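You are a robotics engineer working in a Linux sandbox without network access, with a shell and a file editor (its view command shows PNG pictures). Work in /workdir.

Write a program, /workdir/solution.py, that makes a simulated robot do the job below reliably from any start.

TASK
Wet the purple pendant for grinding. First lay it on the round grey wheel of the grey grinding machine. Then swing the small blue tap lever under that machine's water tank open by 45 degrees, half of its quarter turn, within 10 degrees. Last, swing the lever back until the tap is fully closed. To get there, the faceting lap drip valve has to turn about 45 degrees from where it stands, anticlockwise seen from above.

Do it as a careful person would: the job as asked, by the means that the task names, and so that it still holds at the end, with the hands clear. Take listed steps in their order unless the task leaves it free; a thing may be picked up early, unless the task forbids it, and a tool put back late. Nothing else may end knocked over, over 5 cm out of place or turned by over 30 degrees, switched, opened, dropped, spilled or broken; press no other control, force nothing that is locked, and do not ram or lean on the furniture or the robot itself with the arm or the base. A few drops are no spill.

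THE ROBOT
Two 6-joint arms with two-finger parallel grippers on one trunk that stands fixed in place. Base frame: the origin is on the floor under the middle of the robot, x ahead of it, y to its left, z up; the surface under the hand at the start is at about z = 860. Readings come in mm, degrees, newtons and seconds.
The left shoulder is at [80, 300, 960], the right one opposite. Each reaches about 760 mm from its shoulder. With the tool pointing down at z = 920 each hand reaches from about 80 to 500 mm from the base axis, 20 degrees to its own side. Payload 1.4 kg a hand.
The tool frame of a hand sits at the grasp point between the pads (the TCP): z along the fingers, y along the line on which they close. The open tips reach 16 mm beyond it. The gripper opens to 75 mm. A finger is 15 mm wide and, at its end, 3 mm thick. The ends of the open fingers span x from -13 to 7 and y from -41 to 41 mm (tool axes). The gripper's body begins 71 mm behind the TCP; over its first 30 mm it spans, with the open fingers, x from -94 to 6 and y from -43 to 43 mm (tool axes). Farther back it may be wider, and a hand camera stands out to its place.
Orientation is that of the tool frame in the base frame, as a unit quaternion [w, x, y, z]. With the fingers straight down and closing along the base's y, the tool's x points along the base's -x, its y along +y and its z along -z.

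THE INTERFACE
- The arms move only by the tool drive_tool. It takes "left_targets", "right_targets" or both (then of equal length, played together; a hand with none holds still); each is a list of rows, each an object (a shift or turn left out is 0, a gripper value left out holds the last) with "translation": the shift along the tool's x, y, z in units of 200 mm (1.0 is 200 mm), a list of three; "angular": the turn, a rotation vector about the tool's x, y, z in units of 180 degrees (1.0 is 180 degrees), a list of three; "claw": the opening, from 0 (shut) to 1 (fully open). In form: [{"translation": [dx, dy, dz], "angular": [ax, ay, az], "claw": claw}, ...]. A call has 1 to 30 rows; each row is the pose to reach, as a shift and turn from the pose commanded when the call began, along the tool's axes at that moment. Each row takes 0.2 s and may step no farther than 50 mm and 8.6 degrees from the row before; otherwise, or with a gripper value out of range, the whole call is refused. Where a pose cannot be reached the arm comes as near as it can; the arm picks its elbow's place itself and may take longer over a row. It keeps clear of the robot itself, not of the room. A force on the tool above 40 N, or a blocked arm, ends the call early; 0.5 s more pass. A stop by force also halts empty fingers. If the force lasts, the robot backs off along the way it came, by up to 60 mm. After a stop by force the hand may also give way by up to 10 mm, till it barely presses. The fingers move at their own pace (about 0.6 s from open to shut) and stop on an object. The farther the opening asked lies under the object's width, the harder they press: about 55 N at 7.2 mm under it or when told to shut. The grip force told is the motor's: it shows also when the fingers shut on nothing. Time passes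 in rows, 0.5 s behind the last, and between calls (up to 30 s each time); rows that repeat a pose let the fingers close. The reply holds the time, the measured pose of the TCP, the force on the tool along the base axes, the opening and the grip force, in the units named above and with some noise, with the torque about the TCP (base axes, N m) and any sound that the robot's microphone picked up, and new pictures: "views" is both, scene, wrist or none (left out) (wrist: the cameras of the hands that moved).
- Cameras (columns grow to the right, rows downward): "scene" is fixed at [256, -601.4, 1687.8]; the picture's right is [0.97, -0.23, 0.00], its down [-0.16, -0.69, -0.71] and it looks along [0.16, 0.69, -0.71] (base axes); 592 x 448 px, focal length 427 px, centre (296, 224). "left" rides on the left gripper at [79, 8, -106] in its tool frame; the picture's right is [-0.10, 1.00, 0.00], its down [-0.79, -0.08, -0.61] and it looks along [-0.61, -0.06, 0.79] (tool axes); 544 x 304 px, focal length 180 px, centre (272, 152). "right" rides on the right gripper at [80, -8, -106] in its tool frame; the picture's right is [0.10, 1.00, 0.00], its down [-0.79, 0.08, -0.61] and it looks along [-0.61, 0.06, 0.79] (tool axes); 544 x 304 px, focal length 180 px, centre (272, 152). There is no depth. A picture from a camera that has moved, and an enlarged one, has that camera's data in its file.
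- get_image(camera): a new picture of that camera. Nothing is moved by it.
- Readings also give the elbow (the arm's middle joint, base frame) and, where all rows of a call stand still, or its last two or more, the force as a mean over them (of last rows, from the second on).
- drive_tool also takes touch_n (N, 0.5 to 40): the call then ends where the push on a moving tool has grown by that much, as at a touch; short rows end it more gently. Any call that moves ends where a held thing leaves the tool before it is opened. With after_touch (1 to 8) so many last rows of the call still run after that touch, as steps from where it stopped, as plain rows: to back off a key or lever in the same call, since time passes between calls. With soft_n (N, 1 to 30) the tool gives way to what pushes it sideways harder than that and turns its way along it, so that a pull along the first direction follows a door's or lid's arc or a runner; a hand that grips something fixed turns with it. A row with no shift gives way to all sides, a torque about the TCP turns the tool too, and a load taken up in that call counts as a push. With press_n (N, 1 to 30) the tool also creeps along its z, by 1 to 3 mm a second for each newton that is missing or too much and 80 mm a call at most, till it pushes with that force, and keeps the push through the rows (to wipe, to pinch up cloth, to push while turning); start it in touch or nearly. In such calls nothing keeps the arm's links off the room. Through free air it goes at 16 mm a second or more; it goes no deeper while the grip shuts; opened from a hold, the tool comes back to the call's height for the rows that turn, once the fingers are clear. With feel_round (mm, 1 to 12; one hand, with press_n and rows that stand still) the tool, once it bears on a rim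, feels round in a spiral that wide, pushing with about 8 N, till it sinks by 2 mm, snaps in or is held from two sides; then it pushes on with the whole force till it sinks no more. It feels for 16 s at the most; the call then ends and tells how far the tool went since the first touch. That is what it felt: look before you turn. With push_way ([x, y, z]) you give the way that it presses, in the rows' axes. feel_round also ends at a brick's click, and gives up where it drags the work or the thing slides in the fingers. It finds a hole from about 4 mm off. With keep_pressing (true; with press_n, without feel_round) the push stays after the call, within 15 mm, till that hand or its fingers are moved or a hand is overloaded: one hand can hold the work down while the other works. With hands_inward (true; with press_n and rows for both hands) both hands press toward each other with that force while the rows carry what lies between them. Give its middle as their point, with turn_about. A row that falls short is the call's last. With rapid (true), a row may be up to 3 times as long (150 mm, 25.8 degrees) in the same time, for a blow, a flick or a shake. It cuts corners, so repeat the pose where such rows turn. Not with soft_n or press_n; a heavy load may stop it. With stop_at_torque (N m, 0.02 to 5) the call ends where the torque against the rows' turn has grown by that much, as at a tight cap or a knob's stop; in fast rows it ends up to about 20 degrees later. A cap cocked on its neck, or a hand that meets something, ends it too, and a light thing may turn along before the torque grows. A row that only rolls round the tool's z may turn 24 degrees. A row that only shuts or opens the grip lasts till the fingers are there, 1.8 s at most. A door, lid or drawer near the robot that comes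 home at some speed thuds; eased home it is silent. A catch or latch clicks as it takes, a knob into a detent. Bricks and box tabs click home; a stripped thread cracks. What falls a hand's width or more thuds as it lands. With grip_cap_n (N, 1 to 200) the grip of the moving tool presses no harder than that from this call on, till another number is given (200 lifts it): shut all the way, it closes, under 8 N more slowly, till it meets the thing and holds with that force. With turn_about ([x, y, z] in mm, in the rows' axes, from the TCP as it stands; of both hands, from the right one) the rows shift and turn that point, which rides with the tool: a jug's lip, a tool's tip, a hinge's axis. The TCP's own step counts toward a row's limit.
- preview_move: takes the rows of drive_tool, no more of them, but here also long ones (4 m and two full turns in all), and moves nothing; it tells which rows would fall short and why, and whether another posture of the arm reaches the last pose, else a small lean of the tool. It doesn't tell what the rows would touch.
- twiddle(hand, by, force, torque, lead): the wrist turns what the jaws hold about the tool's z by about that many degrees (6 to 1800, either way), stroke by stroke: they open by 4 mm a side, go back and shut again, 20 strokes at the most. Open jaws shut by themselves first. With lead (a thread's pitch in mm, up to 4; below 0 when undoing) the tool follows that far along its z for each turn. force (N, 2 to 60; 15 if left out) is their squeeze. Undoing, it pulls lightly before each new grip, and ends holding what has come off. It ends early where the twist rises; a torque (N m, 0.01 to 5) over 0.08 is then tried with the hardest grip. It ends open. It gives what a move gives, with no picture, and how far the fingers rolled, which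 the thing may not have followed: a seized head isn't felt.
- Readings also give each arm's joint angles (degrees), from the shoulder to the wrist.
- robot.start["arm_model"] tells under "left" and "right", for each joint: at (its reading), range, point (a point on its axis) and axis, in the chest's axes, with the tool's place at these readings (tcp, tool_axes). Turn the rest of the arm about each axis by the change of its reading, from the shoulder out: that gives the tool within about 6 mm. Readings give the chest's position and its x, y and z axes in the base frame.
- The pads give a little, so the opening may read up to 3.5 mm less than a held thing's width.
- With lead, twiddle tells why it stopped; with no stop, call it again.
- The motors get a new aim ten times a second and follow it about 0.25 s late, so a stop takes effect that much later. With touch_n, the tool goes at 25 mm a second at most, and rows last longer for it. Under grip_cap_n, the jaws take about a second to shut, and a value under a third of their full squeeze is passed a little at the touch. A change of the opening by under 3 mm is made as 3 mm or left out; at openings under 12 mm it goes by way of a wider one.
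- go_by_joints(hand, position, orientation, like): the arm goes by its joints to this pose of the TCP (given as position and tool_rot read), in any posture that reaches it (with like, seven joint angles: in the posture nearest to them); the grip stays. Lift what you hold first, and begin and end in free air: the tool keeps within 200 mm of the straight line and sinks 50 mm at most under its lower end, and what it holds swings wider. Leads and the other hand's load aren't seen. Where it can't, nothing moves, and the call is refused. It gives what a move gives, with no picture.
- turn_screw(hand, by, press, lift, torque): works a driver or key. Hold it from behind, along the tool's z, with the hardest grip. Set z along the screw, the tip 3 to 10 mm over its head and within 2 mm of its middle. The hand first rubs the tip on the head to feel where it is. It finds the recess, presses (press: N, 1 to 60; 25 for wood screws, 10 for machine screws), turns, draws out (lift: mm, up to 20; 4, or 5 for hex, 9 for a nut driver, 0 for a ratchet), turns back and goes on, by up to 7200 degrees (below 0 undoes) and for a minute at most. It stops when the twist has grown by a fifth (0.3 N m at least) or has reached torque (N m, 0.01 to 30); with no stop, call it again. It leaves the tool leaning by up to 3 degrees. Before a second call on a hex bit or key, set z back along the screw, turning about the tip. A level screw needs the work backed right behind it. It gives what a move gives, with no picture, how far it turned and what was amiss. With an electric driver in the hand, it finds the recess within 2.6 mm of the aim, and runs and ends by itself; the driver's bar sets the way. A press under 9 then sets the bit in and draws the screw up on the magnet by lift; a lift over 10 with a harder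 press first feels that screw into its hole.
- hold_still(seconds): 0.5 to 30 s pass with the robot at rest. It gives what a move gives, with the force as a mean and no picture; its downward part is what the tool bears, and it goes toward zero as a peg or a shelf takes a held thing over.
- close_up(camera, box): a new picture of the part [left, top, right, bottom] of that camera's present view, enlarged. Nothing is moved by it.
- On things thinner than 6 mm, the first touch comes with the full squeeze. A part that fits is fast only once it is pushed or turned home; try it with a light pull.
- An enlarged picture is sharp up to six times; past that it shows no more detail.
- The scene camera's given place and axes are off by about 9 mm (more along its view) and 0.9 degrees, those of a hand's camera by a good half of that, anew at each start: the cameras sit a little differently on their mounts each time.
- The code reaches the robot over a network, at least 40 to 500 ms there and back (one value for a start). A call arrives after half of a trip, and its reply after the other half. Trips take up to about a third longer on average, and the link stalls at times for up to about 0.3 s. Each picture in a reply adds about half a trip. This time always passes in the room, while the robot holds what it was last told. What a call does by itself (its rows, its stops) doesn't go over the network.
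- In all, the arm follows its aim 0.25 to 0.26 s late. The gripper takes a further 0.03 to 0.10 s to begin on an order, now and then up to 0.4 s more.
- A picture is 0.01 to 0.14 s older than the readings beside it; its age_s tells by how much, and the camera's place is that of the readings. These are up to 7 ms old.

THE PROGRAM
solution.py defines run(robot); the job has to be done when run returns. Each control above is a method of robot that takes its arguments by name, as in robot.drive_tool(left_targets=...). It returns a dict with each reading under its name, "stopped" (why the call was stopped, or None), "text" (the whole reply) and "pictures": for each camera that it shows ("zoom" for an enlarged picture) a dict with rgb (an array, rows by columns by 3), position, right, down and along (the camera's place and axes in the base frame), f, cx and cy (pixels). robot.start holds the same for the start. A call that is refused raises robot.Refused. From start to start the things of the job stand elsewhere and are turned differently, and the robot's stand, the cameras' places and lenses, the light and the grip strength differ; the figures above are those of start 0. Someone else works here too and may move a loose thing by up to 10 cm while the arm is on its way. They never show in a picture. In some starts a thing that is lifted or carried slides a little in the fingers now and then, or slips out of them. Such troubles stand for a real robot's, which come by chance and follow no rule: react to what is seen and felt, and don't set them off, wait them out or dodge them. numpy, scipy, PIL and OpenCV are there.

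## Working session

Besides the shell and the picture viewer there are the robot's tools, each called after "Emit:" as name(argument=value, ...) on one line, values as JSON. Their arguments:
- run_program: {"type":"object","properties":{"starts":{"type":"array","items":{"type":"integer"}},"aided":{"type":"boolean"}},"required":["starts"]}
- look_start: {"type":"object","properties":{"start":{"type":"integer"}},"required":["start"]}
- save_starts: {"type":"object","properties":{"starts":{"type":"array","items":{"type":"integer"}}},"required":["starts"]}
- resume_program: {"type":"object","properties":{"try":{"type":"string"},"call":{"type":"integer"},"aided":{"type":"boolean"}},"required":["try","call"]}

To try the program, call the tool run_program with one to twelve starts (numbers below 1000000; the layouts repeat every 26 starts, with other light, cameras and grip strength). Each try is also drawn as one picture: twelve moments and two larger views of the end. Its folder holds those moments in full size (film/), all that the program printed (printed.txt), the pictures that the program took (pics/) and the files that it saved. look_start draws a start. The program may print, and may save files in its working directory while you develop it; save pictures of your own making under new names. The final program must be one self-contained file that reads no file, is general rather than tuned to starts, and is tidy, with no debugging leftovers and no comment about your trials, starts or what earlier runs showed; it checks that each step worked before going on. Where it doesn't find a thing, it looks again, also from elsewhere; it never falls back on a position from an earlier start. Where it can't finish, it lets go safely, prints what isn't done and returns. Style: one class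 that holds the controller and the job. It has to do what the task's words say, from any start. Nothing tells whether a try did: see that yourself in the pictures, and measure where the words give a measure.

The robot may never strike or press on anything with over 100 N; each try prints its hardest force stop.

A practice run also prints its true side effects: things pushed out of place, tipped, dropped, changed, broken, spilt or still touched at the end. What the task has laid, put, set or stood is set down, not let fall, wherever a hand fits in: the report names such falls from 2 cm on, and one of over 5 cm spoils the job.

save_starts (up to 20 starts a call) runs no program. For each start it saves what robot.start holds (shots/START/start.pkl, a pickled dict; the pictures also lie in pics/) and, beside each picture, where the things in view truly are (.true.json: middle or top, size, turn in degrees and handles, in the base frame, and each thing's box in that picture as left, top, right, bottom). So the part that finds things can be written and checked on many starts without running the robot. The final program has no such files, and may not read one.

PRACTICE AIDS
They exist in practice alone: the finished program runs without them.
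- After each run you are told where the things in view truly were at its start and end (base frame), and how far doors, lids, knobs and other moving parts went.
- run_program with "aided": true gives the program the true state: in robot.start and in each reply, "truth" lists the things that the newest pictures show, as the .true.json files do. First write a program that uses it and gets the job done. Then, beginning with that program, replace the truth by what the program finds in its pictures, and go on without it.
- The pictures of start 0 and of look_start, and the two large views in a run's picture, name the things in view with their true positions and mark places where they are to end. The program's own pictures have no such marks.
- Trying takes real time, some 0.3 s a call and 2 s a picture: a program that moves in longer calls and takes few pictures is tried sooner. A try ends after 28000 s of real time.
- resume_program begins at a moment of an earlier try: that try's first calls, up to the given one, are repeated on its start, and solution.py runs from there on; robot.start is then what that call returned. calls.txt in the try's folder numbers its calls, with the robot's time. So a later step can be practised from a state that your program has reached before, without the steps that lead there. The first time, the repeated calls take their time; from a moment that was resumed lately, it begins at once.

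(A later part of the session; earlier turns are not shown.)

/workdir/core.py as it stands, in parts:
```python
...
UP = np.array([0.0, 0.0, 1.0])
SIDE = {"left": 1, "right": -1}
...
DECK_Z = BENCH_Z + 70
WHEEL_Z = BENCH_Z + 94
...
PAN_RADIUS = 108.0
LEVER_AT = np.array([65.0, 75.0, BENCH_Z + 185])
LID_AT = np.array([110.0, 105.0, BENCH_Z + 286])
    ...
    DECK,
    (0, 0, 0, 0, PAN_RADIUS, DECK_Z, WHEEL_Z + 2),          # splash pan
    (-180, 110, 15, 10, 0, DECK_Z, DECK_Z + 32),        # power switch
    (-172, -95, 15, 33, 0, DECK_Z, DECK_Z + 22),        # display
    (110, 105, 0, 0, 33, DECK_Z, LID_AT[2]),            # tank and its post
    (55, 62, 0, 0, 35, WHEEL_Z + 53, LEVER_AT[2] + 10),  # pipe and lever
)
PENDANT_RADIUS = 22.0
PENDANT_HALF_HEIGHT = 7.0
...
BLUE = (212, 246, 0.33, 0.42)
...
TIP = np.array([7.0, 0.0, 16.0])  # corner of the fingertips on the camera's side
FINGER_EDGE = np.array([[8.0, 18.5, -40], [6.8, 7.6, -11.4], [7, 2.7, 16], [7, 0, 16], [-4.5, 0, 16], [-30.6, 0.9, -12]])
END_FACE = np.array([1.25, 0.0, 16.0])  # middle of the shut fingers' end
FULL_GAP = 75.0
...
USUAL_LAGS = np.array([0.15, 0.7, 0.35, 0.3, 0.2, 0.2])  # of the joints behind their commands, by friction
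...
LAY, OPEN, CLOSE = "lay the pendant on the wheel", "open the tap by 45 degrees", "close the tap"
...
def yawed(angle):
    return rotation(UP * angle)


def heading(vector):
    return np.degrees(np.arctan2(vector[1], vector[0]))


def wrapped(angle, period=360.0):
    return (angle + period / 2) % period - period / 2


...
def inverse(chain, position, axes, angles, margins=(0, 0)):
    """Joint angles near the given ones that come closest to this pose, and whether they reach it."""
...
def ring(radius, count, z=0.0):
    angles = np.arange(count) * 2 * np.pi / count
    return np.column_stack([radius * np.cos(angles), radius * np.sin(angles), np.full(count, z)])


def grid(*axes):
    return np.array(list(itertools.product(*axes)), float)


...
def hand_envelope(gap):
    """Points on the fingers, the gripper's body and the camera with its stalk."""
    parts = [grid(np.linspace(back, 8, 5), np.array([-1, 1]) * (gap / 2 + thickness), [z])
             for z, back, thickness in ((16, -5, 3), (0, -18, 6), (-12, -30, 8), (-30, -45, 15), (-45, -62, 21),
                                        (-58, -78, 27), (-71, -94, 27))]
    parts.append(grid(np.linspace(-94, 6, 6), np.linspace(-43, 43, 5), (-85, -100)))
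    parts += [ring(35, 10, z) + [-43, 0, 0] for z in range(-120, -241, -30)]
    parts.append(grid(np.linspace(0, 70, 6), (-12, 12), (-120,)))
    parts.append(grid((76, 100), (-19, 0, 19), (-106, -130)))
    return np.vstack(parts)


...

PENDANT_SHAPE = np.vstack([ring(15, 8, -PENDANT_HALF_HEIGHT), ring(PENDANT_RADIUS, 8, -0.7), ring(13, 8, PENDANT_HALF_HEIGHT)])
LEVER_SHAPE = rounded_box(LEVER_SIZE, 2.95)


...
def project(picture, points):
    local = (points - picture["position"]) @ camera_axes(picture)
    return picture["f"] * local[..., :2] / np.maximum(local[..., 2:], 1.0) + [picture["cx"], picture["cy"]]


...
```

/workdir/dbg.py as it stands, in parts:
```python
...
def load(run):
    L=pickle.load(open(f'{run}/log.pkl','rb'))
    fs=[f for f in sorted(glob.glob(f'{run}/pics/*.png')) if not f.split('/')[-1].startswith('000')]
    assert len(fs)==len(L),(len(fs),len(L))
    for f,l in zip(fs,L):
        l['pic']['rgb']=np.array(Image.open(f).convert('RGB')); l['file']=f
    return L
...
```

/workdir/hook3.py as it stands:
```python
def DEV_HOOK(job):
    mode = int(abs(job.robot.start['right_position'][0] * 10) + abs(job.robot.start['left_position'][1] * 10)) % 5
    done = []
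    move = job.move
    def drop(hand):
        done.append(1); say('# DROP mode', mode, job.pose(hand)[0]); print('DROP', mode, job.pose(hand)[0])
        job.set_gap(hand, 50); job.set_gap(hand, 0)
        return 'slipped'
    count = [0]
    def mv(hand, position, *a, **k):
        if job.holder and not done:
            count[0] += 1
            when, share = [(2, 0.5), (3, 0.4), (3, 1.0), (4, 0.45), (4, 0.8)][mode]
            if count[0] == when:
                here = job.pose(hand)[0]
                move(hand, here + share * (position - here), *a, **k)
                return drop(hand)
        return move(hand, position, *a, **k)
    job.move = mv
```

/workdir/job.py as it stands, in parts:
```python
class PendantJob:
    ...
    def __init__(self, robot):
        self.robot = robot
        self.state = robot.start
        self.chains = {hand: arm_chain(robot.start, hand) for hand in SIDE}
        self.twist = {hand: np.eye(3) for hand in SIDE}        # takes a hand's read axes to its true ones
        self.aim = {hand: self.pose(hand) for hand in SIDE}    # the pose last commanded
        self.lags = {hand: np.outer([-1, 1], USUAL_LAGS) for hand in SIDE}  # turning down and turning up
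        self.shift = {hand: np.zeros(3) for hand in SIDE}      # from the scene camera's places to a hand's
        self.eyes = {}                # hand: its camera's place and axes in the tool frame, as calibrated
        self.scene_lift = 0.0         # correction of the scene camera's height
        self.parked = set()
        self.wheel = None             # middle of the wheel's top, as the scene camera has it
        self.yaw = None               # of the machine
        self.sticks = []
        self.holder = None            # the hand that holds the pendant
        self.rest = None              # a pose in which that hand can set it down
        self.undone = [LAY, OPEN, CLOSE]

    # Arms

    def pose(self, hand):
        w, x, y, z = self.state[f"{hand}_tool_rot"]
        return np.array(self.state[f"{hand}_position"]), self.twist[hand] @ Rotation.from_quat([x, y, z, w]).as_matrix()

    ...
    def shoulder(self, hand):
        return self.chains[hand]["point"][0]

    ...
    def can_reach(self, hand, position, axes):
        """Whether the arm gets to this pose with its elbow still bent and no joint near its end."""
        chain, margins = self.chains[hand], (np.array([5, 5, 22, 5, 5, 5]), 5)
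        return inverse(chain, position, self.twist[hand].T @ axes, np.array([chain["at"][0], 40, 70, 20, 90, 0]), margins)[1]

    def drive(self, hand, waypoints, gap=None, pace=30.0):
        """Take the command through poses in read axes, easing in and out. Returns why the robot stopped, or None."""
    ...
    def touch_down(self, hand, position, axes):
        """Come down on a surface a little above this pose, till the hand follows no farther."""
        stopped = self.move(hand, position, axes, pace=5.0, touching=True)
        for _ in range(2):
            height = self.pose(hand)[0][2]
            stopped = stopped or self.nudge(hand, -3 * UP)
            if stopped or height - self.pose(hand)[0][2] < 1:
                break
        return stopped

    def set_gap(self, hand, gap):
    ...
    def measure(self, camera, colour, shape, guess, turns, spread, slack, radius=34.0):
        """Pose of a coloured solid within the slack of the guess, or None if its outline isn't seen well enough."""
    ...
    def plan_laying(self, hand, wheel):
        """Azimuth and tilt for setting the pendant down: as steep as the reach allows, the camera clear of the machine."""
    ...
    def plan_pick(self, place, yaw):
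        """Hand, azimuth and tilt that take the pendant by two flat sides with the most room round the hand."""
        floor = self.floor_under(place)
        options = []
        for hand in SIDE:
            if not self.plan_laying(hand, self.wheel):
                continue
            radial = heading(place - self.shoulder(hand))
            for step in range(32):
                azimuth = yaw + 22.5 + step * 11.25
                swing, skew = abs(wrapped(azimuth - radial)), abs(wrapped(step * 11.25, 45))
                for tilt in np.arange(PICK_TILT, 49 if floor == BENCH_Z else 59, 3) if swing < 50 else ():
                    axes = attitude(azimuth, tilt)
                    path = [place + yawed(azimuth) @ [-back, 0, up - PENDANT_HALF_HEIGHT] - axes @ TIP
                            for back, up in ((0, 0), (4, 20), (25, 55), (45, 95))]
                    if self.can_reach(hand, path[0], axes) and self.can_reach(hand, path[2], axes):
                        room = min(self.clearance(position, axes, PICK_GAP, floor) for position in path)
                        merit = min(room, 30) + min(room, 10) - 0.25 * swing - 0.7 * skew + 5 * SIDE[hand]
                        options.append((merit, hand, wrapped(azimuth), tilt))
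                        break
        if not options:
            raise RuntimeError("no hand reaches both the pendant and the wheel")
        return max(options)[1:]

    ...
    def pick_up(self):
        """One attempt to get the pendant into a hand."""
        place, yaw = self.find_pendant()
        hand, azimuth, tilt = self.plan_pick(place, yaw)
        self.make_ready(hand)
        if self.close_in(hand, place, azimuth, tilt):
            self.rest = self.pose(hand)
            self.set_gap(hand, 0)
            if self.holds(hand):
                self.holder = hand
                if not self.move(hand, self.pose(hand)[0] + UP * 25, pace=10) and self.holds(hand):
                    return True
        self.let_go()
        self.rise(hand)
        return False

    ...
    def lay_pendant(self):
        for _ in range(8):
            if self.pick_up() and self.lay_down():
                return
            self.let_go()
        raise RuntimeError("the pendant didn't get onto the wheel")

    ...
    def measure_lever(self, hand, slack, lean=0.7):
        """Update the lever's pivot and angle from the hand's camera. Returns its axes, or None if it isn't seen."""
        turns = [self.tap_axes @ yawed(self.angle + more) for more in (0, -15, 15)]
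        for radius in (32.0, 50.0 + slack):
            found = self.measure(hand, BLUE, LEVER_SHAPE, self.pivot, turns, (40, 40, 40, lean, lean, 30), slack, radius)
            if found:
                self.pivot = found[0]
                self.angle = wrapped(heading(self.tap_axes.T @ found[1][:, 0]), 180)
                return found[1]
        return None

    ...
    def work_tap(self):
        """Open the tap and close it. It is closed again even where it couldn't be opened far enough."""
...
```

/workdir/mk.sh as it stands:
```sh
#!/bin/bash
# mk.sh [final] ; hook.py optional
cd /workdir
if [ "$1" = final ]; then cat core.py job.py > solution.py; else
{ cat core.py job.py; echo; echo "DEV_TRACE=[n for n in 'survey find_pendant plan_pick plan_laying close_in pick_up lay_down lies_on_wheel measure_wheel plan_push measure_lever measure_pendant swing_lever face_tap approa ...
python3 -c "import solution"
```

View /workdir/a.png

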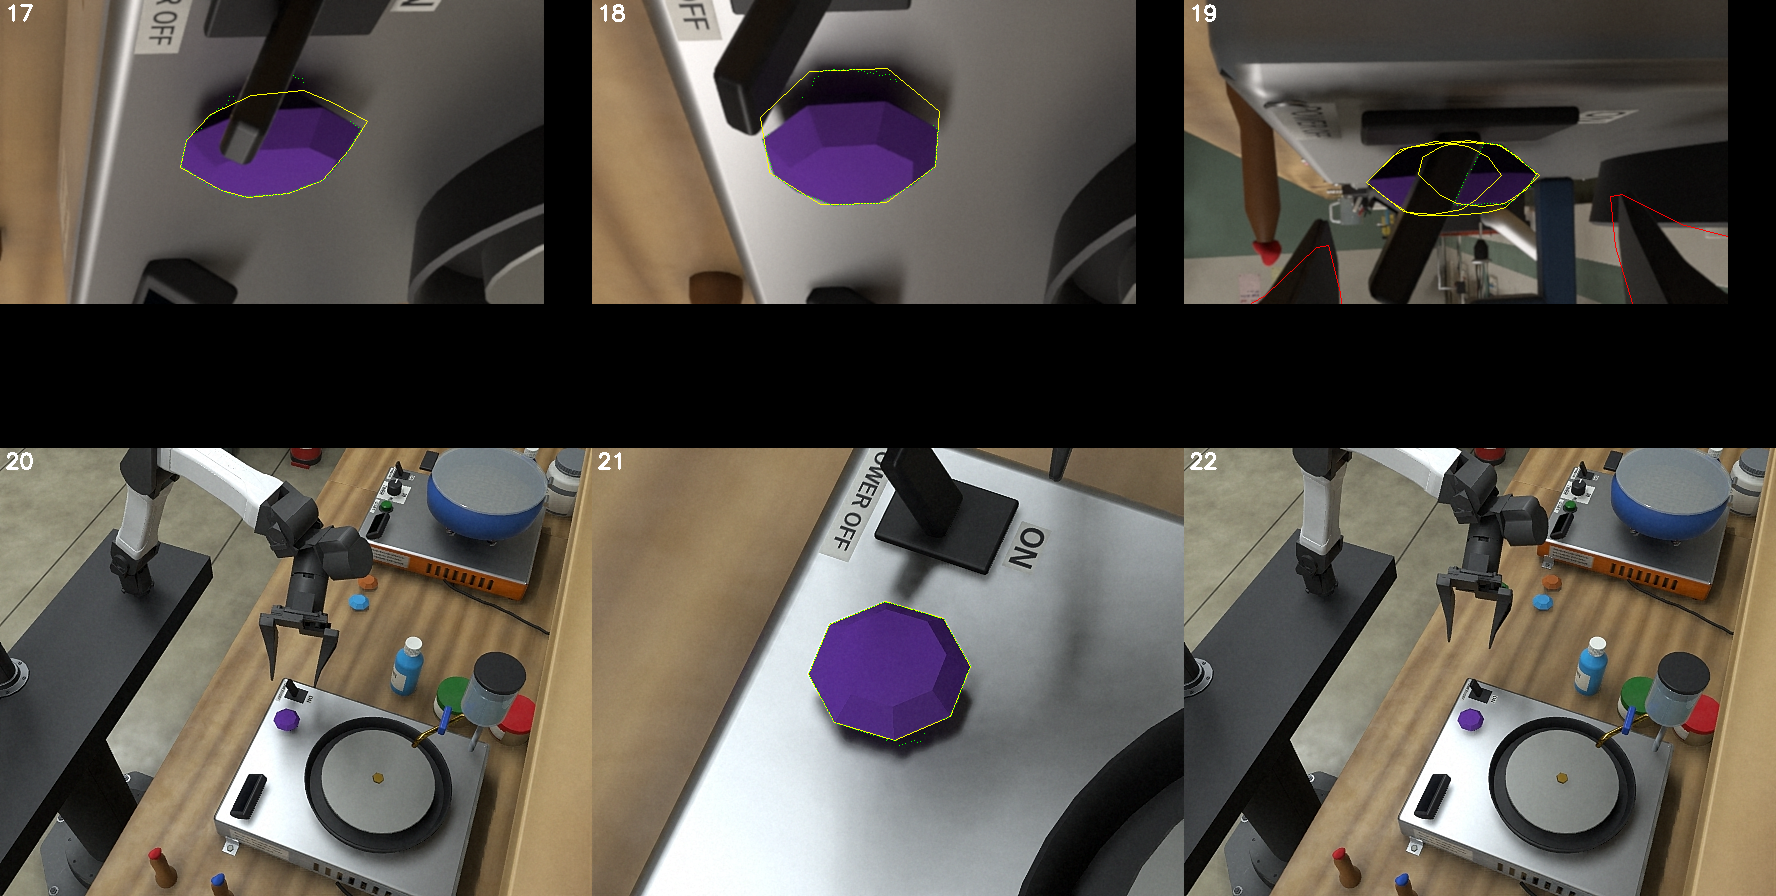

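```bash
cd /workdir && cp core.py core_v3.py && cp job.py job_v3.py && python3 - <<'E'
def rep(a,b):
    global s
    assert s.count(a)==1,(a,s.count(a))
    s=s.replace(a,b)
s=open('core.py').read()
rep('''    """Points on the fingers, the gripper's body and the camera with its stalk."""''','''    """Points on the fingers, the gripper's body, the camera with its stalk, and its line of sight."""''')
rep('''    parts.append(grid((76, 100), (-19, 0, 19), (-106, -130)))
''','''    parts.append(grid((76, 100), (-19, 0, 19), (-106, -130)))
    parts.append(np.linspace([76, 0, -106], TIP, 8))
''')
rep('''    (0, 0, 0, 0, PAN_RADIUS, DECK_Z, WHEEL_Z + 2),          # splash pan
    (-180, 110, 15, 10, 0, DECK_Z, DECK_Z + 32),        # power switch
    (-172, -95, 15, 33, 0, DECK_Z, DECK_Z + 22),        # display
    (110, 105, 0, 0, 33, DECK_Z, LID_AT[2]),            # tank and its post
''','''    (0, 0, 0, 0, PAN_RADIUS, DECK_Z, WHEEL_Z + 2),       # splash pan
    (-180, 110, 15, 10, 0, DECK_Z, DECK_Z + 32),         # power switch
    (-172, -95, 15, 33, 0, DECK_Z, DECK_Z + 22),         # display
    (110, 105, 0, 0, 33, DECK_Z, LID_AT[2]),             # tank and its post
''')
rep('''FINGER_EDGE = np.array([[8.0, 18.5, -40], [6.8, 7.6, -11.4], [7, 2.7, 16], [7, 0, 16], [-4.5, 0, 16], [-30.6, 0.9, -12]])
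''','''FINGER_EDGE = np.array([[8, 18.5, -40], [6.8, 7.6, -11.4], [7, 2.7, 16], [7, 0, 16], [-4.5, 0, 16], [-30.6, 0.9, -12]])
''')
rep('''PENDANT_SHAPE = np.vstack([ring(15, 8, -PENDANT_HALF_HEIGHT), ring(PENDANT_RADIUS, 8, -0.7), ring(13, 8, PENDANT_HALF_HEIGHT)])
''','''PENDANT_SHAPE = np.vstack([ring(15, 8, -PENDANT_HALF_HEIGHT), ring(PENDANT_RADIUS, 8, -0.7),
                           ring(13, 8, PENDANT_HALF_HEIGHT)])
''')
open('core.py','w').write(s)
s=open('job.py').read()
rep('''        self.sticks = []
''','''        self.sticks = []              # tips of the dop sticks that stand on the bench
        self.grasps = []              # hand, azimuth and place of each attempt to pick the pendant up
''')
rep('''        """Hand, azimuth and tilt that take the pendant by two flat sides with the most room round the hand."""
''','''        """Hand, azimuth and tilt that take the pendant by two flat sides with the most room round the hand.

        Directions from which it has already been tried at this place count for less.
        """
''')
rep('''            radial = heading(place - self.shoulder(hand))
            for step in range(32):
''','''            radial = heading(place - self.shoulder(hand))
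            tried = np.array([way for by, way, at in self.grasps if by == hand and np.linalg.norm(at - place) < 20])
            for step in range(32):
''')
rep('''                        options.append((merit, hand, wrapped(azimuth), tilt))
''','''                        merit -= 18 * np.sum(np.abs(wrapped(tried - azimuth)) < 30)
                        options.append((merit, hand, wrapped(azimuth), tilt))
''')
rep('''        hand, azimuth, tilt = self.plan_pick(place, yaw)
''','''        hand, azimuth, tilt = self.plan_pick(place, yaw)
        self.grasps.append((hand, azimuth, place))
''')
open('job.py','w').write(s)
E
awk 'length>120{print FILENAME": "FNR": "length": "$0}' core.py job.py
cat > t12.py <<'E'
import pickle,json,glob,types,numpy as np
def mod(c,j):
    m={}; exec(open(c).read()+open(j).read(),m); return m
A=mod('core_v3.py','job_v3.py'); B=mod('core.py','job.py')
for s in range(26):
    st=pickle.load(open(f'shots/{s}/start.pkl','rb'))
    tr=json.load(open(glob.glob(f'shots/{s}/pics/*scene*.true.json')[0]))
    print(type(tr), (tr if isinstance(tr,list) else list(tr.items()))[:2]); break
E
python3 t12.py | cut -c1-900
```

```text
core.py: 261: 123:         slopes = ((project(picture, points[:, None] + np.eye(3) * 0.01) - pixels[:, None]) * normals[:, None]).sum(2) * 100
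job.py: 54: 125:         return inverse(chain, position, self.twist[hand].T @ axes, np.array([chain["at"][0], 40, 70, 20, 90, 0]), margins)[1]
job.py: 151: 121:         return {**picture, "position": position + axes @ place, **dict(zip(("right", "down", "along"), (axes @ view).T))}
job.py: 222: 125:             if 80 < size < 2600 and place[0] > 0 and min(np.linalg.norm(place - self.shoulder(hand)) for hand in SIDE) < 750:
job.py: 256: 122:             lever = self.measure("scene", BLUE, LEVER_SHAPE, wheel + yawed(yaw) @ (LEVER_AT - UP * WHEEL_Z), [yawed(yaw)],
job.py: 300: 123:         """Azimuth and tilt for setting the pendant down: as steep as the reach allows, the camera clear of the machine."""
job.py: 489: 121:             found = self.measure(hand, BLUE, LEVER_SHAPE, self.pivot, turns, (40, 40, 40, lean, lean, 30), slack, radius)
<class 'dict'> [('time_s', 0.0), ('things', [{'name': 'dull pendant', 'centre': [381.0, 86.0, 867.0], 'size': [40.0, 40.0, 14.0], 'yaw': -106.0, 'tilt': 0, 'foot_top_z': [860.0, 874.0], 'box': [267, 256, 285, 270]}, {'name': 'faceting lap wheel', 'centre': [660.0, 110.0, 947.0], 'moves': 'turns', 'axis': [0.0, 0.0, 1.0], 'pivot': [660.0, 110.0, 940.0], 'now': 0.0, 'shut_open': [0.0, 360.0], 'box': [349, 193, 418, 243]}, {'name': 'faceting lap drip valve', 'centre': [725.0, 185.0, 1045.0], 'handles': [[725.0, 185.0, 1048.0]], 'moves': 'turns', 'axis': [0.0, 0.0, 1.0], 'pivot': [725.0, 185.0, 1040.0], 'now': 0.0, 'shut_open': [0.0, 90.0], 'box': [398, 156, 408, 172]}, {'name': 'dop stick', 'centre': [410.0, -115.0, 918.0], 'size': [32.0, 32.0, 116.0], 'yaw': 90.0, 'tilt': 0, 'foot_top_z': [860.0, 976.0], 'box': [304, 299, 313, 310]}, {'name': 'bead drill power switch', 'centre': [488.0, -4
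```

```bash
cd /workdir && python3 - <<'E'
def rep(a,b):
    global s
    assert s.count(a)==1,(a,s.count(a))
    s=s.replace(a,b)
s=open('core.py').read()
rep('''        slopes = ((project(picture, points[:, None] + np.eye(3) * 0.01) - pixels[:, None]) * normals[:, None]).sum(2) * 100
''','''        flows = (project(picture, points[:, None] + np.eye(3) * 0.01) - pixels[:, None]) * 100
        slopes = (flows * normals[:, None]).sum(2)
''')
open('core.py','w').write(s)
s=open('job.py').read()
rep('''        chain, margins = self.chains[hand], (np.array([5, 5, 22, 5, 5, 5]), 5)
        return inverse(chain, position, self.twist[hand].T @ axes, np.array([chain["at"][0], 40, 70, 20, 90, 0]), margins)[1]
''','''        chain, margins = self.chains[hand], (np.array([5, 5, 22, 5, 5, 5]), 5)
        reaching_out = np.array([chain["at"][0], 40, 70, 20, 90, 0])
        return inverse(chain, position, self.twist[hand].T @ axes, reaching_out, margins)[1]
''')
rep('''        return {**picture, "position": position + axes @ place, **dict(zip(("right", "down", "along"), (axes @ view).T))}
''','''        right, down, along = (axes @ view).T
        return {**picture, "position": position + axes @ place, "right": right, "down": down, "along": along}
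''')
rep('''            if 80 < size < 2600 and place[0] > 0 and min(np.linalg.norm(place - self.shoulder(hand)) for hand in SIDE) < 750:
''','''            reach = min(np.linalg.norm(place - self.shoulder(hand)) for hand in SIDE)
            if 80 < size < 2600 and place[0] > 0 and reach < 750:
''')
rep('''            lever = self.measure("scene", BLUE, LEVER_SHAPE, wheel + yawed(yaw) @ (LEVER_AT - UP * WHEEL_Z), [yawed(yaw)],
                                 (20, 20, 0.5, 0.5, 0.5, 20), 60)
''','''            pivot = wheel + yawed(yaw) @ (LEVER_AT - UP * WHEEL_Z)
            lever = self.measure("scene", BLUE, LEVER_SHAPE, pivot, [yawed(yaw)], (20, 20, 0.5, 0.5, 0.5, 20), 60)
''')
rep('''"""Azimuth and tilt for setting the pendant down: as steep as the reach allows, the camera clear of the machine."""''',
'''"""Azimuth and tilt for setting the pendant down: as steep as the reach allows, clear of the machine."""''')
rep('''        turns = [self.tap_axes @ yawed(self.angle + more) for more in (0, -15, 15)]
''','''        turns = [self.tap_axes @ yawed(self.angle + more) for more in (0, -15, 15)]
        spread = (40, 40, 40, lean, lean, 30)
''')
rep("turns, (40, 40, 40, lean, lean, 30), slack, radius)","turns, spread, slack, radius)")
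rep('''        self.undone = [LAY, OPEN, CLOSE]

    # Arms''','''        self.push_axes = None         # of the hand that works the tap
        self.pivot = None             # middle of the lever
        self.tap_axes = None          # of the closed lever
        self.angle = 0.0              # how far the lever is open
        self.undone = [LAY, OPEN, CLOSE]

    # Arms''')
open('job.py','w').write(s)
E
awk 'length>120{print FILENAME": "FNR": "length": "$0}' core.py job.py; sed -n 1,32p job.py
cat > t12.py <<'E'
import pickle,json,glob,types,numpy as np
def mod(c,j):
    m={}; exec(open(c).read()+open(j).read(),m); return m
A=mod('core_v3.py','job_v3.py'); B=mod('core.py','job.py')
for s in range(26):
    st=pickle.load(open(f'shots/{s}/start.pkl','rb'))
    T=json.load(open(glob.glob(f'shots/{s}/pics/*scene*.true.json')[0]))['things']
    g=lambda n:[t for t in T if t['name']==n]
    w=np.array(g('faceting lap wheel')[0]['centre']); w[2]=954; v=np.array(g('faceting lap drip valve')[0]['centre'])
    p=g('dull pendant')[0]; out=[]
    for M in (A,B):
        j=M['PendantJob'](types.SimpleNamespace(start=st)); j.wheel=w; j.yaw=M['heading'](v-w)-M['heading'](M['LEVER_AT'])
        j.sticks=[np.array(t['centre']) for t in g('dop stick')]
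        out.append((j.plan_pick(np.array(p['centre']),p['yaw']), j.plan_laying('left',w), j.plan_laying('right',w)))
    if str(out[0])!=str(out[1]): print(s,out)
print('done')
E
python3 t12.py | cut -c1-900
```

```text
class PendantJob:
    """Arm control, looking, and the three steps of the job."""

    def __init__(self, robot):
        self.robot = robot
        self.state = robot.start
        self.chains = {hand: arm_chain(robot.start, hand) for hand in SIDE}
        self.twist = {hand: np.eye(3) for hand in SIDE}        # takes a hand's read axes to its true ones
        self.aim = {hand: self.pose(hand) for hand in SIDE}    # the pose last commanded
        self.lags = {hand: np.outer([-1, 1], USUAL_LAGS) for hand in SIDE}  # turning down and turning up
        self.shift = {hand: np.zeros(3) for hand in SIDE}      # from the scene camera's places to a hand's
        self.eyes = {}                # hand: its camera's place and axes in the tool frame, as calibrated
        self.scene_lift = 0.0         # correction of the scene camera's height
        self.parked = set()
        self.wheel = None             # middle of the wheel's top, as the scene camera has it
        self.yaw = None               # of the machine
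        self.sticks = []              # tips of the dop sticks that stand on the bench
        self.grasps = []              # hand, azimuth and place of each attempt to pick the pendant up
        self.holder = None            # the hand that holds the pendant
        self.rest = None              # a pose in which that hand can set it down
        self.push_axes = None         # of the hand that works the tap
        self.pivot = None             # middle of the lever
        self.tap_axes = None          # of the closed lever
        self.angle = 0.0              # how far the lever is open
        self.undone = [LAY, OPEN, CLOSE]

    # Arms

    def pose(self, hand):
        w, x, y, z = self.state[f"{hand}_tool_rot"]
2 [(('left', -63.5, np.float64(45.0)), (np.float64(-15.784544917423801), np.float64(50.0)), (np.float64(47.327533586274654), np.float64(52.5))), (('left', -63.5, np.float64(45.0)), (np.float64(-15.784544917423801), np.float64(50.0)), (np.float64(27.32753358627465), np.float64(50.0)))]
3 [(('left', 0.5, np.float64(45.0)), (np.float64(-15.776538705538393), np.float64(50.0)), (np.float64(47.3503954319728), np.float64(52.5))), (('left', 0.5, np.float64(45.0)), (np.float64(-15.776538705538393), np.float64(50.0)), (np.float64(27.350395431972796), np.float64(50.0)))]
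5 [(('left', -74.5, np.float64(45.0)), (np.float64(-15.792285550687993), np.float64(50.0)), (np.float64(47.31999755975988), np.float64(52.5))), (('left', -74.5, np.float64(45.0)), (np.float64(-15.792285550687993), np.float64(50.0)), (np.float64(27.319997559759877), np.float64(50.0)))]
8 [(('left', -35.5, np.float64(45.0)), (np.float64(-15.80376691845306), np.float64(50.0)), (np.float64(47.316353523617835), np.float64(52.5))), (('left', -35.5, np.float64(45.0)), (np.float64(-15.80376691845306), np.float64(50.0)), (np.float64(27.316353523617835), np.float64(50.0)))]
10 [(('left', -53.25, np.float64(45.0)), (np.float64(-15.79976844928672), np.float64(50.0)), (np.float64(47.32778606751216), np.float64(52.5))), (('left', -53.25, np.float64(45.0)), (np.float64(-15.79976844928672), np.float64(50.0)), (np.float64(27.327786067512157), np.float64(50.0)))]
16 [(('left', -11.5, np.float64(45.0)), (np.float64(-15.79976844928672), np.float64(50.0)), (np.float64(47.32778606751216), np.float64(52.5))), (('left', -11.5, np.float64(45.0)), (np.float64(-15.79976844928672), np.float64(50.0)), (np.float64(27.327786067512157), np.float64(50.0)))]
19 [(('left', -46.5, np.float64(45.0)), (np.float64(-15.78828505957205), np.float64(50.0)), (np.float64(47.33142805449631), np.float64(52.5))), (('left', -46.5, np.float64(45.0)), (np.float64(-15.78828505957205), np.float64(50.0)), (np.float64(27.331428054496307), np.float64(50.0)))]
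done
```

```bash
cd /workdir && python3 - <<'E'
def rep(a,b):
    global s
    assert s.count(a)==1,(a,s.count(a))
    s=s.replace(a,b)
s=open('job.py').read()
rep('''            for _ in range(2):
                self.lay_pendant()
                self.undone.remove(LAY)
                self.work_tap()
                self.undone = [LAY, OPEN, CLOSE]
''','''            for _ in range(2):
                self.undone = [LAY, OPEN, CLOSE]
                self.lay_pendant()
                self.undone.remove(LAY)
                self.work_tap()
                self.undone = [LAY]
''')
old=s[s.index("        self.twist = {hand"):s.index("        self.eyes = {}")]
rep(old,'''        self.twist = {hand: np.eye(3) for hand in SIDE}                     # from a hand's read axes to its true ones
        self.aim = {hand: self.pose(hand) for hand in SIDE}                 # the pose last commanded
        self.lags = {hand: np.outer([-1, 1], USUAL_LAGS) for hand in SIDE}  # turning down and turning up
        self.shift = {hand: np.zeros(3) for hand in SIDE}                   # from the scene camera's places to a hand's
''')
rep("        self.parked = set()\n","        self.parked = set()           # hands that are folded back\n")
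open('job.py','w').write(s)
E
awk 'length>120{print FILENAME": "FNR": "length": "$0}' core.py job.py
sed -i 's/\[(2, 0.5), (3, 0.4), (3, 1.0), (4, 0.45), (4, 0.8)\]/[(4, 0.2), (3, 0.8), (3, 1.0), (4, 0.45), (4, 0.6)]/' hook3.py; ./mk.sh hook3.py
```

```text
(no output)
```

Emit:
run_program(starts=[146,150,155,157,162,171], aided=true)

```text
start 146: the program ran to its end; ended at 161 s after 164 calls; force stops 0; side effects: none; picture: runs/018_start146/film.png
truly, at the start (base frame, mm): dull pendant middle [363.0, 121.0, 867.0], turned -34.0 degrees; faceting lap wheel middle [660.0, 10.0, 947.0], turned to 0.0 degrees (shut 0.0, open 360.0); faceting lap drip valve middle [725.0, 85.0, 1045.0], turned to 0.0 degrees (shut 0.0, open 90.0); dop stick middle [410.0, -215.0, 918.0], turned 90.0 degrees; dull pendant middle [410.0, 418.0, 867.0], turned 90.0 degrees; dop stick middle [505.0, -215.0, 918.0], turned 90.0 degrees; dull pendant middle [505.0, 418.0, 867.0], turned 90.0 degrees; faceting lap power switch middle [478.0, 120.0, 946.0], turned to -28.0 degrees (shut -28.0, open 28.0); dull pendant middle [505.0, 478.0, 867.0], turned 90.0 degrees; coolant bottle middle [644.0, 255.0, 921.0], turned -90.0 degrees; coolant cap middle [644.0, 255.0, 978.0], turned -90.0 degrees; machine bench second drawer middle [457.0, -50.0, 755.0], slid to 0.0 (shut 0.0, open 320.0); fine grit tin middle [742.0, 235.0, 887.0], turned -112.0 degrees; bead tumbler start button middle [486.0, 650.0, 928.0], slid to -0.0 (shut 0.0, open 6.0); drill bits tin middle [742.0, -455.0, 887.0], turned -78.0 degrees; bead tumbler timer dial middle [486.0, 710.0, 932.0], turned to 0.0 degrees (shut 0.0, open 180.0)
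truly, at the end (base frame, mm): dull pendant middle [630.0, 23.0, 961.0], turned 95.0 degrees; faceting lap wheel middle [660.0, 10.0, 947.0], turned to 0.2 degrees (shut 0.0, open 360.0); faceting lap drip valve middle [725.0, 85.0, 1045.0], turned to 0.0 degrees (shut 0.0, open 90.0); dull pendant middle [410.0, 418.0, 867.0], turned 90.0 degrees; faceting lap power switch middle [478.0, 120.0, 946.0], turned to -28.0 degrees (shut -28.0, open 28.0); bead drill power switch middle [488.0, -570.0, 926.0], turned to -28.0 degrees (shut -28.0, open 28.0); dull pendant middle [505.0, 418.0, 867.0], turned 90.0 degrees; dull pendant middle [505.0, 478.0, 867.0], turned 90.0 degrees; dop stick middle [410.0, -215.0, 918.0], turned 90.0 degrees; coolant cap middle [644.0, 255.0, 978.0], turned -90.0 degrees; coolant bottle middle [644.0, 255.0, 921.0], turned -90.0 degrees; dop stick middle [505.0, -215.0, 918.0], turned 90.0 degrees; bead drill ram middle [620.0, -650.0, 1055.0], slid to -0.0 (shut 0.0, open 35.0); bead drill chuck middle [620.0, -650.0, 998.0], turned to 0.0 degrees (shut 0.0, open 360.0); bead tumbler start button middle [486.0, 650.0, 928.0], slid to -0.0 (shut 0.0, open 6.0); bead drill lever middle [584.0, -723.0, 1193.0], turned to -0.0 degrees (shut 0.0, open 60.0)
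truly, parts that move: faceting lap wheel turns from 0 (shut) to 360 (open) degrees: 0 at the start, 0 to 0.2 on the way, 0.2 at the end; faceting lap drip valve turns from 0 (shut) to 90 (open) degrees: 0 at the start, 0 to 39.6 on the way, 0 at the end; faceting lap power switch turns from -28 (shut) to 28 (open) degrees: -28 at the start, -28 to -28 on the way, -28 at the end; machine bench second drawer slides from 0 (shut) to 320 (open) mm: 0 at the start, 0 to 0 on the way, 0 at the end; bead tumbler start button slides from 0 (shut) to 6 (open) mm: -0 at the start, -0 to -0 on the way, -0 at the end; bead tumbler timer dial turns from 0 (shut) to 180 (open) degrees: 0 at the start, 0 to 0 on the way, 0 at the end; bead drill power switch turns from -28 (shut) to 28 (open) degrees: -28 at the start, -28 to -28 on the way, -28 at the end; bead drill ram slides from 0 (shut) to 35 (open) mm: -0 at the start, -0 to -0 on the way, -0 at the end
DROP 2 [ 479.7   68.7 1061.6]

start 150: the program ran to its end; ended at 179 s after 181 calls; force stops 0; side effects: none; picture: runs/018_start150/film.png
truly, at the start (base frame, mm): dull pendant middle [383.0, 77.0, 867.0], turned -120.0 degrees; faceting lap wheel middle [660.0, 160.0, 947.0], turned to 0.0 degrees (shut 0.0, open 360.0); faceting lap drip valve middle [725.0, 235.0, 1045.0], turned to 0.0 degrees (shut 0.0, open 90.0); dull pendant middle [410.0, 372.0, 867.0], turned 90.0 degrees; bead drill power switch middle [488.0, -420.0, 926.0], turned to -28.0 degrees (shut -28.0, open 28.0); faceting lap power switch middle [478.0, 270.0, 946.0], turned to -28.0 degrees (shut -28.0, open 28.0); dop stick middle [410.0, -65.0, 918.0], turned 90.0 degrees; dop stick middle [505.0, -65.0, 918.0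], turned 90.0 degrees; machine bench second drawer middle [457.0, 100.0, 755.0], slid to 0.0 (shut 0.0, open 320.0); bead drill chuck middle [620.0, -500.0, 998.0], turned to 0.0 degrees (shut 0.0, open 360.0); drill bits tin middle [742.0, -305.0, 887.0], turned -78.0 degrees; bead drill ram middle [620.0, -500.0, 1055.0], slid to -0.0 (shut 0.0, open 35.0); drill oil bottle middle [840.0, -305.0, 921.0], turned -97.0 degrees; fine grit tin middle [742.0, 385.0, 887.0], turned -112.0 degrees
truly, at the end (base frame, mm): dull pendant middle [629.0, 167.0, 961.0], turned -169.0 degrees; faceting lap wheel middle [660.0, 160.0, 947.0], turned to 2.1 degrees (shut 0.0, open 360.0); faceting lap drip valve middle [725.0, 235.0, 1045.0], turned to 0.0 degrees (shut 0.0, open 90.0); faceting lap power switch middle [478.0, 270.0, 946.0], turned to -28.0 degrees (shut -28.0, open 28.0); dull pendant middle [410.0, 372.0, 867.0], turned 90.0 degrees; bead drill power switch middle [488.0, -420.0, 926.0], turned to -28.0 degrees (shut -28.0, open 28.0); dull pendant middle [505.0, 372.0, 867.0], turned 90.0 degrees; dull pendant middle [505.0, 432.0, 867.0], turned 90.0 degrees; shell disc middle [410.0, -695.0, 863.0], turned 90.0 degrees; bead drill ram middle [620.0, -500.0, 1055.0], slid to -0.0 (shut 0.0, open 35.0); bead drill chuck middle [620.0, -500.0, 998.0], turned to 0.0 degrees (shut 0.0, open 360.0); coolant bottle middle [644.0, 405.0, 921.0], turned -90.0 degrees; bead drill lever middle [584.0, -573.0, 1193.0], turned to -0.0 degrees (shut 0.0, open 60.0); shell disc middle [505.0, -695.0, 863.0], turned 90.0 degrees; shell disc middle [410.0, -755.0, 863.0], turned 90.0 degrees; machine bench second drawer middle [457.0, 100.0, 755.0], slid to 0.0 (shut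 0.0, open 320.0)
truly, parts that move: faceting lap wheel turns from 0 (shut) to 360 (open) degrees: 0 at the start, 0 to 2.2 on the way, 2.1 at the end; faceting lap drip valve turns from 0 (shut) to 90 (open) degrees: 0 at the start, 0 to 40.1 on the way, 0 at the end; bead drill power switch turns from -28 (shut) to 28 (open) degrees: -28 at the start, -28 to -28 on the way, -28 at the end; faceting lap power switch turns from -28 (shut) to 28 (open) degrees: -28 at the start, -28 to -28 on the way, -28 at the end; machine bench second drawer slides from 0 (shut) to 320 (open) mm: 0 at the start, 0 to 0 on the way, 0 at the end; bead drill chuck turns from 0 (shut) to 360 (open) degrees: 0 at the start, 0 to 0 on the way, 0 at the end; bead drill ram slides from 0 (shut) to 35 (open) mm: -0 at the start, -0 to -0 on the way, -0 at the end; bead drill lever turns from 0 (shut) to 60 (open) degrees: -0 at the start, -0 to -0 on the way, -0 at the end
DROP 0 [ 523.3  190.5 1050.6]

start 155: the program ran to its end; ended at 197 s after 163 calls; force stops 0; side effects: none; picture: runs/018_start155/film.png
truly, at the start (base frame, mm): dull pendant middle [482.0, 257.0, 867.0], turned -70.0 degrees; faceting lap wheel middle [672.0, 474.0, 947.0], turned to 0.0 degrees (shut 0.0, open 360.0); faceting lap drip valve middle [665.0, 573.0, 1045.0], turned to 0.0 degrees (shut 0.0, open 90.0); dull pendant middle [360.0, 566.0, 867.0], turned 135.0 degrees; dull pendant middle [335.0, 457.0, 867.0], turned 135.0 degrees; dull pendant middle [402.0, 524.0, 867.0], turned 135.0 degrees; coolant bottle middle [487.0, 636.0, 921.0], turned -45.0 degrees; coolant cap middle [487.0, 636.0, 978.0], turned -45.0 degrees; faceting lap power switch middle [466.0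, 423.0, 946.0], turned to -28.0 degrees (shut -28.0, open 28.0); bead tumbler cord middle [427.0, 916.0, 883.0]; fine grit tin middle [571.0, 691.0, 887.0], turned -67.0 degrees
truly, at the end (base frame, mm): dull pendant middle [639.0, 464.0, 961.0], turned -141.0 degrees; faceting lap wheel middle [672.0, 474.0, 947.0], turned to 0.0 degrees (shut 0.0, open 360.0); faceting lap drip valve middle [665.0, 573.0, 1045.0], turned to 0.0 degrees (shut 0.0, open 90.0); faceting lap power switch middle [466.0, 423.0, 946.0], turned to -28.0 degrees (shut -28.0, open 28.0); dull pendant middle [335.0, 457.0, 867.0], turned 135.0 degrees; dull pendant middle [402.0, 524.0, 867.0], turned 135.0 degrees; dull pendant middle [360.0, 566.0, 867.0], turned 135.0 degrees; machine bench second drawer middle [571.0, 288.0, 755.0], slid to 0.0 (shut 0.0, open 320.0); coolant cap middle [487.0, 636.0, 978.0], turned -45.0 degrees; dop stick middle [654.0, 138.0, 918.0], turned 135.0 degrees; coolant bottle middle [487.0, 636.0, 921.0], turned -45.0 degrees; dop stick middle [721.0, 205.0, 918.0], turned 135.0 degrees
truly, parts that move: faceting lap wheel turns from 0 (shut) to 360 (open) degrees: 0 at the start, 0 to 0 on the way, 0 at the end; faceting lap drip valve turns from 0 (shut) to 90 (open) degrees: 0 at the start, 0 to 49.1 on the way, 0 at the end; faceting lap power switch turns from -28 (shut) to 28 (open) degrees: -28 at the start, -28 to -28 on the way, -28 at the end; machine bench second drawer slides from 0 (shut) to 320 (open) mm: 0 at the start, 0 to 0 on the way, 0 at the end
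DROP 4 [ 586.2  447.8 1027.1]

start 157: the program ran to its end; ended at 100 s after 66 calls; force stops 0; side effects: pendant purple on the floor; pendant purple was dropped, not set down; picture: runs/018_start157/film.png
truly, at the start (base frame, mm): dull pendant middle [494.0, 223.0, 867.0], turned -107.0 degrees; faceting lap wheel middle [601.0, 544.0, 947.0], turned to 0.0 degrees (shut 0.0, open 360.0); faceting lap drip valve middle [594.0, 643.0, 1045.0], turned to 0.0 degrees (shut 0.0, open 90.0); machine bench second drawer middle [500.0, 359.0, 755.0], slid to 0.0 (shut 0.0, open 320.0); faceting lap power switch middle [395.0, 494.0, 946.0], turned to -28.0 degrees (shut -28.0, open 28.0); dop stick middle [583.0, 209.0, 918.0], turned 135.0 degrees; dop stick middle [651.0, 276.0, 918.0], turned 135.0 degrees; dull pendant middle [213.0, 579.0, 867.0], turned 135.0 degrees; dull pendant middle [280.0, 646.0, 867.0], turned 135.0 degrees; coolant bottle middle [416.0, 706.0, 921.0], turned -45.0 degrees; coolant cap middle [416.0, 706.0, 978.0], turned -45.0 degrees; dull pendant middle [238.0, 689.0, 867.0], turned 135.0 degrees
truly, at the end (base frame, mm): faceting lap wheel middle [601.0, 544.0, 947.0], turned to -0.0 degrees (shut 0.0, open 360.0); faceting lap drip valve middle [594.0, 643.0, 1045.0], turned to 0.0 degrees (shut 0.0, open 90.0); faceting lap power switch middle [395.0, 494.0, 946.0], turned to -28.0 degrees (shut -28.0, open 28.0); dull pendant middle [213.0, 579.0, 867.0], turned 135.0 degrees; dull pendant middle [280.0, 646.0, 867.0], turned 135.0 degrees; coolant cap middle [416.0, 706.0, 978.0], turned -45.0 degrees; dull pendant middle [238.0, 689.0, 867.0], turned 135.0 degrees; coolant bottle middle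 [416.0, 706.0, 921.0], turned -45.0 degrees; machine bench second drawer middle [500.0, 359.0, 755.0], slid to 0.0 (shut 0.0, open 320.0); fine grit tin middle [500.0, 762.0, 887.0], turned -67.0 degrees; dop stick middle [583.0, 209.0, 918.0], turned 135.0 degrees; dop stick middle [651.0, 276.0, 918.0], turned 135.0 degrees
truly, parts that move: faceting lap wheel turns from 0 (shut) to 360 (open) degrees: 0 at the start, 0 to 0 on the way, -0 at the end; faceting lap drip valve turns from 0 (shut) to 90 (open) degrees: 0 at the start, 0 to 0 on the way, 0 at the end; machine bench second drawer slides from 0 (shut) to 320 (open) mm: 0 at the start, 0 to 0 on the way, 0 at the end; faceting lap power switch turns from -28 (shut) to 28 (open) degrees: -28 at the start, -28 to -28 on the way, -28 at the end; bead tumbler start button slides from 0 (shut) to 6 (open) mm: -0 at the start, -0 to -0 on the way, -0 at the end; bead tumbler timer dial turns from 0 (shut) to 180 (open) degrees: 0 at the start, 0 to 0 on the way, 0 at the end
DROP 4 [ 512.5  507.1 1030.1]
Stopped: the purple pendant isn't in view. Not done: lay the pendant on the wheel; open the tap by 45 degrees; close the tap.

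start 162: the program ran to its end; ended at 164 s after 155 calls; force stops 0; side effects: none; picture: runs/018_start162/film.png
truly, at the start (base frame, mm): dull pendant middle [400.0, 122.0, 867.0], turned -109.0 degrees; faceting lap wheel middle [660.0, 110.0, 947.0], turned to 0.0 degrees (shut 0.0, open 360.0); faceting lap drip valve middle [725.0, 185.0, 1045.0], turned to 0.0 degrees (shut 0.0, open 90.0); dop stick middle [410.0, -115.0, 918.0], turned 90.0 degrees; faceting lap power switch middle [478.0, 220.0, 946.0], turned to -28.0 degrees (shut -28.0, open 28.0); bead drill power switch middle [488.0, -470.0, 926.0], turned to -28.0 degrees (shut -28.0, open 28.0); dop stick middle [505.0, -115.0, 918.0], turned 90.0 degrees; dull pendant middle [410.0, 527.0, 867.0], turned 90.0 degrees; dull pendant middle [505.0, 527.0, 867.0], turned 90.0 degrees; machine bench second drawer middle [457.0, 50.0, 755.0], slid to 0.0 (shut 0.0, open 320.0); coolant bottle middle [644.0, 355.0, 921.0], turned -90.0 degrees; drill bits tin middle [742.0, -355.0, 887.0], turned -78.0 degrees; dull pendant middle [505.0, 587.0, 867.0], turned 90.0 degrees; coolant cap middle [644.0, 355.0, 978.0], turned -90.0 degrees; fine grit tin middle [742.0, 335.0, 887.0], turned -112.0 degrees
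truly, at the end (base frame, mm): dull pendant middle [629.0, 121.0, 961.0], turned -131.0 degrees; faceting lap wheel middle [660.0, 110.0, 947.0], turned to 0.1 degrees (shut 0.0, open 360.0); faceting lap drip valve middle [725.0, 185.0, 1045.0], turned to 0.0 degrees (shut 0.0, open 90.0); faceting lap power switch middle [478.0, 220.0, 946.0], turned to -28.0 degrees (shut -28.0, open 28.0); bead drill power switch middle [488.0, -470.0, 926.0], turned to -28.0 degrees (shut -28.0, open 28.0); dull pendant middle [410.0, 527.0, 867.0], turned 90.0 degrees; coolant cap middle [644.0, 355.0, 978.0], turned -90.0 degrees; dull pendant middle [505.0, 527.0, 867.0], turned 90.0 degrees; coolant bottle middle [644.0, 355.0, 921.0], turned -90.0 degrees; bead drill ram middle [620.0, -550.0, 1055.0], slid to -0.0 (shut 0.0, open 35.0); bead drill chuck middle [620.0, -550.0, 998.0], turned to 0.0 degrees (shut 0.0, open 360.0); shell disc middle [410.0, -745.0, 863.0], turned 90.0 degrees; bead drill lever middle [584.0, -623.0, 1193.0], turned to -0.0 degrees (shut 0.0, open 60.0); dull pendant middle [505.0, 587.0, 867.0], turned 90.0 degrees; shell disc middle [505.0, -745.0, 863.0], turned 90.0 degrees; dop stick middle [410.0, -115.0, 918.0], turned 90.0 degrees
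truly, parts that move: faceting lap wheel turns from 0 (shut) to 360 (open) degrees: 0 at the start, 0 to 0.1 on the way, 0.1 at the end; faceting lap drip valve turns from 0 (shut) to 90 (open) degrees: 0 at the start, 0 to 40.4 on the way, 0 at the end; faceting lap power switch turns from -28 (shut) to 28 (open) degrees: -28 at the start, -28 to -28 on the way, -28 at the end; bead drill power switch turns from -28 (shut) to 28 (open) degrees: -28 at the start, -28 to -28 on the way, -28 at the end; machine bench second drawer slides from 0 (shut) to 320 (open) mm: 0 at the start, 0 to 0 on the way, 0 at the end; bead drill ram slides from 0 (shut) to 35 (open) mm: -0 at the start, -0 to -0 on the way, -0 at the end; bead drill chuck turns from 0 (shut) to 360 (open) degrees: 0 at the start, 0 to 0 on the way, 0 at the end; bead drill lever turns from 0 (shut) to 60 (open) degrees: -0 at the start, -0 to -0 on the way, -0 at the end
DROP 0 [ 527.8  151.6 1051.8]

start 171: the program ran to its end; ended at 245 s after 177 calls; force stops 0; side effects: pendant purple was dropped, not set down; dull pendant was let fall 5 cm into its place; picture: runs/018_start171/film.png
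truly, at the start (base frame, mm): dull pendant middle [362.0, 289.0, 867.0], turned -83.0 degrees; faceting lap wheel middle [660.0, 110.0, 947.0], turned to 0.0 degrees (shut 0.0, open 360.0); faceting lap drip valve middle [725.0, 185.0, 1045.0], turned to 0.0 degrees (shut 0.0, open 90.0); dull pendant middle [410.0, 538.0, 867.0], turned 90.0 degrees; dop stick middle [410.0, -115.0, 918.0], turned 90.0 degrees; bead drill power switch middle [488.0, -470.0, 926.0], turned to -28.0 degrees (shut -28.0, open 28.0); dop stick middle [505.0, -115.0, 918.0], turned 90.0 degrees; dull pendant middle [505.0, 598.0, 867.0], turned 90.0 degrees; dull pendant middle [505.0, 538.0, 867.0], turned 90.0 degrees; bead tumbler start button middle [486.0, 750.0, 928.0], slid to -0.0 (shut 0.0, open 6.0); bead tumbler timer dial middle [486.0, 810.0, 932.0], turned to 0.0 degrees (shut 0.0, open 180.0); bead tumbler power switch middle [478.0, 875.0, 936.0], turned to -28.0 degrees (shut -28.0, open 28.0); machine bench second drawer middle [457.0, 50.0, 755.0], slid to 0.0 (shut 0.0, open 320.0); faceting lap power switch middle [478.0, 220.0, 946.0], turned to -28.0 degrees (shut -28.0, open 28.0)
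truly, at the end (base frame, mm): dull pendant middle [477.0, 171.0, 948.0], turned -177.0 degrees; faceting lap wheel middle [660.0, 110.0, 947.0], turned to -0.0 degrees (shut 0.0, open 360.0); faceting lap drip valve middle [725.0, 185.0, 1045.0], turned to 0.0 degrees (shut 0.0, open 90.0); faceting lap power switch middle [478.0, 220.0, 946.0], turned to -28.0 degrees (shut -28.0, open 28.0); coolant cap middle [644.0, 355.0, 978.0], turned -90.0 degrees; coolant bottle middle [644.0, 355.0, 921.0], turned -90.0 degrees; bead drill power switch middle [488.0, -470.0, 926.0], turned to -28.0 degrees (shut -28.0, open 28.0); machine bench second drawer middle [457.0, 50.0, 755.0], slid to 0.0 (shut 0.0, open 320.0); dull pendant middle [410.0, 538.0, 867.0], turned 90.0 degrees; shell disc middle [410.0, -745.0, 863.0], turned 90.0 degrees; dull pendant middle [505.0, 538.0, 867.0], turned 90.0 degrees; fine grit tin middle [742.0, 335.0, 887.0], turned -112.0 degrees; shell disc middle [410.0, -805.0, 863.0], turned 90.0 degrees; dop stick middle [410.0, -115.0, 918.0], turned 90.0 degrees; dop stick middle [505.0, -115.0, 918.0], turned 90.0 degrees; dull pendant middle [505.0, 598.0, 867.0], turned 90.0 degrees
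truly, parts that move: faceting lap wheel turns from 0 (shut) to 360 (open) degrees: 0 at the start, 0 to 0 on the way, -0 at the end; faceting lap drip valve turns from 0 (shut) to 90 (open) degrees: 0 at the start, 0 to 0 on the way, 0 at the end; bead drill power switch turns from -28 (shut) to 28 (open) degrees: -28 at the start, -28 to -28 on the way, -28 at the end; bead tumbler start button slides from 0 (shut) to 6 (open) mm: -0 at the start, -0 to -0 on the way, -0 at the end; bead tumbler timer dial turns from 0 (shut) to 180 (open) degrees: 0 at the start, 0 to 0 on the way, 0 at the end; bead tumbler power switch turns from -28 (shut) to 28 (open) degrees: -28 at the start, -28 to -28 on the way, -28 at the end; machine bench second drawer slides from 0 (shut) to 320 (open) mm: 0 at the start, 0 to 0 on the way, 0 at the end; faceting lap power switch turns from -28 (shut) to 28 (open) degrees: -28 at the start, -28 to -28 on the way, -28 at the end
DROP 4 [ 575.6  143.9 1028.8]
Stopped: the pendant didn't get onto the wheel. Not done: lay the pendant on the wheel; open the tap by 45 degrees; close the tap.
```

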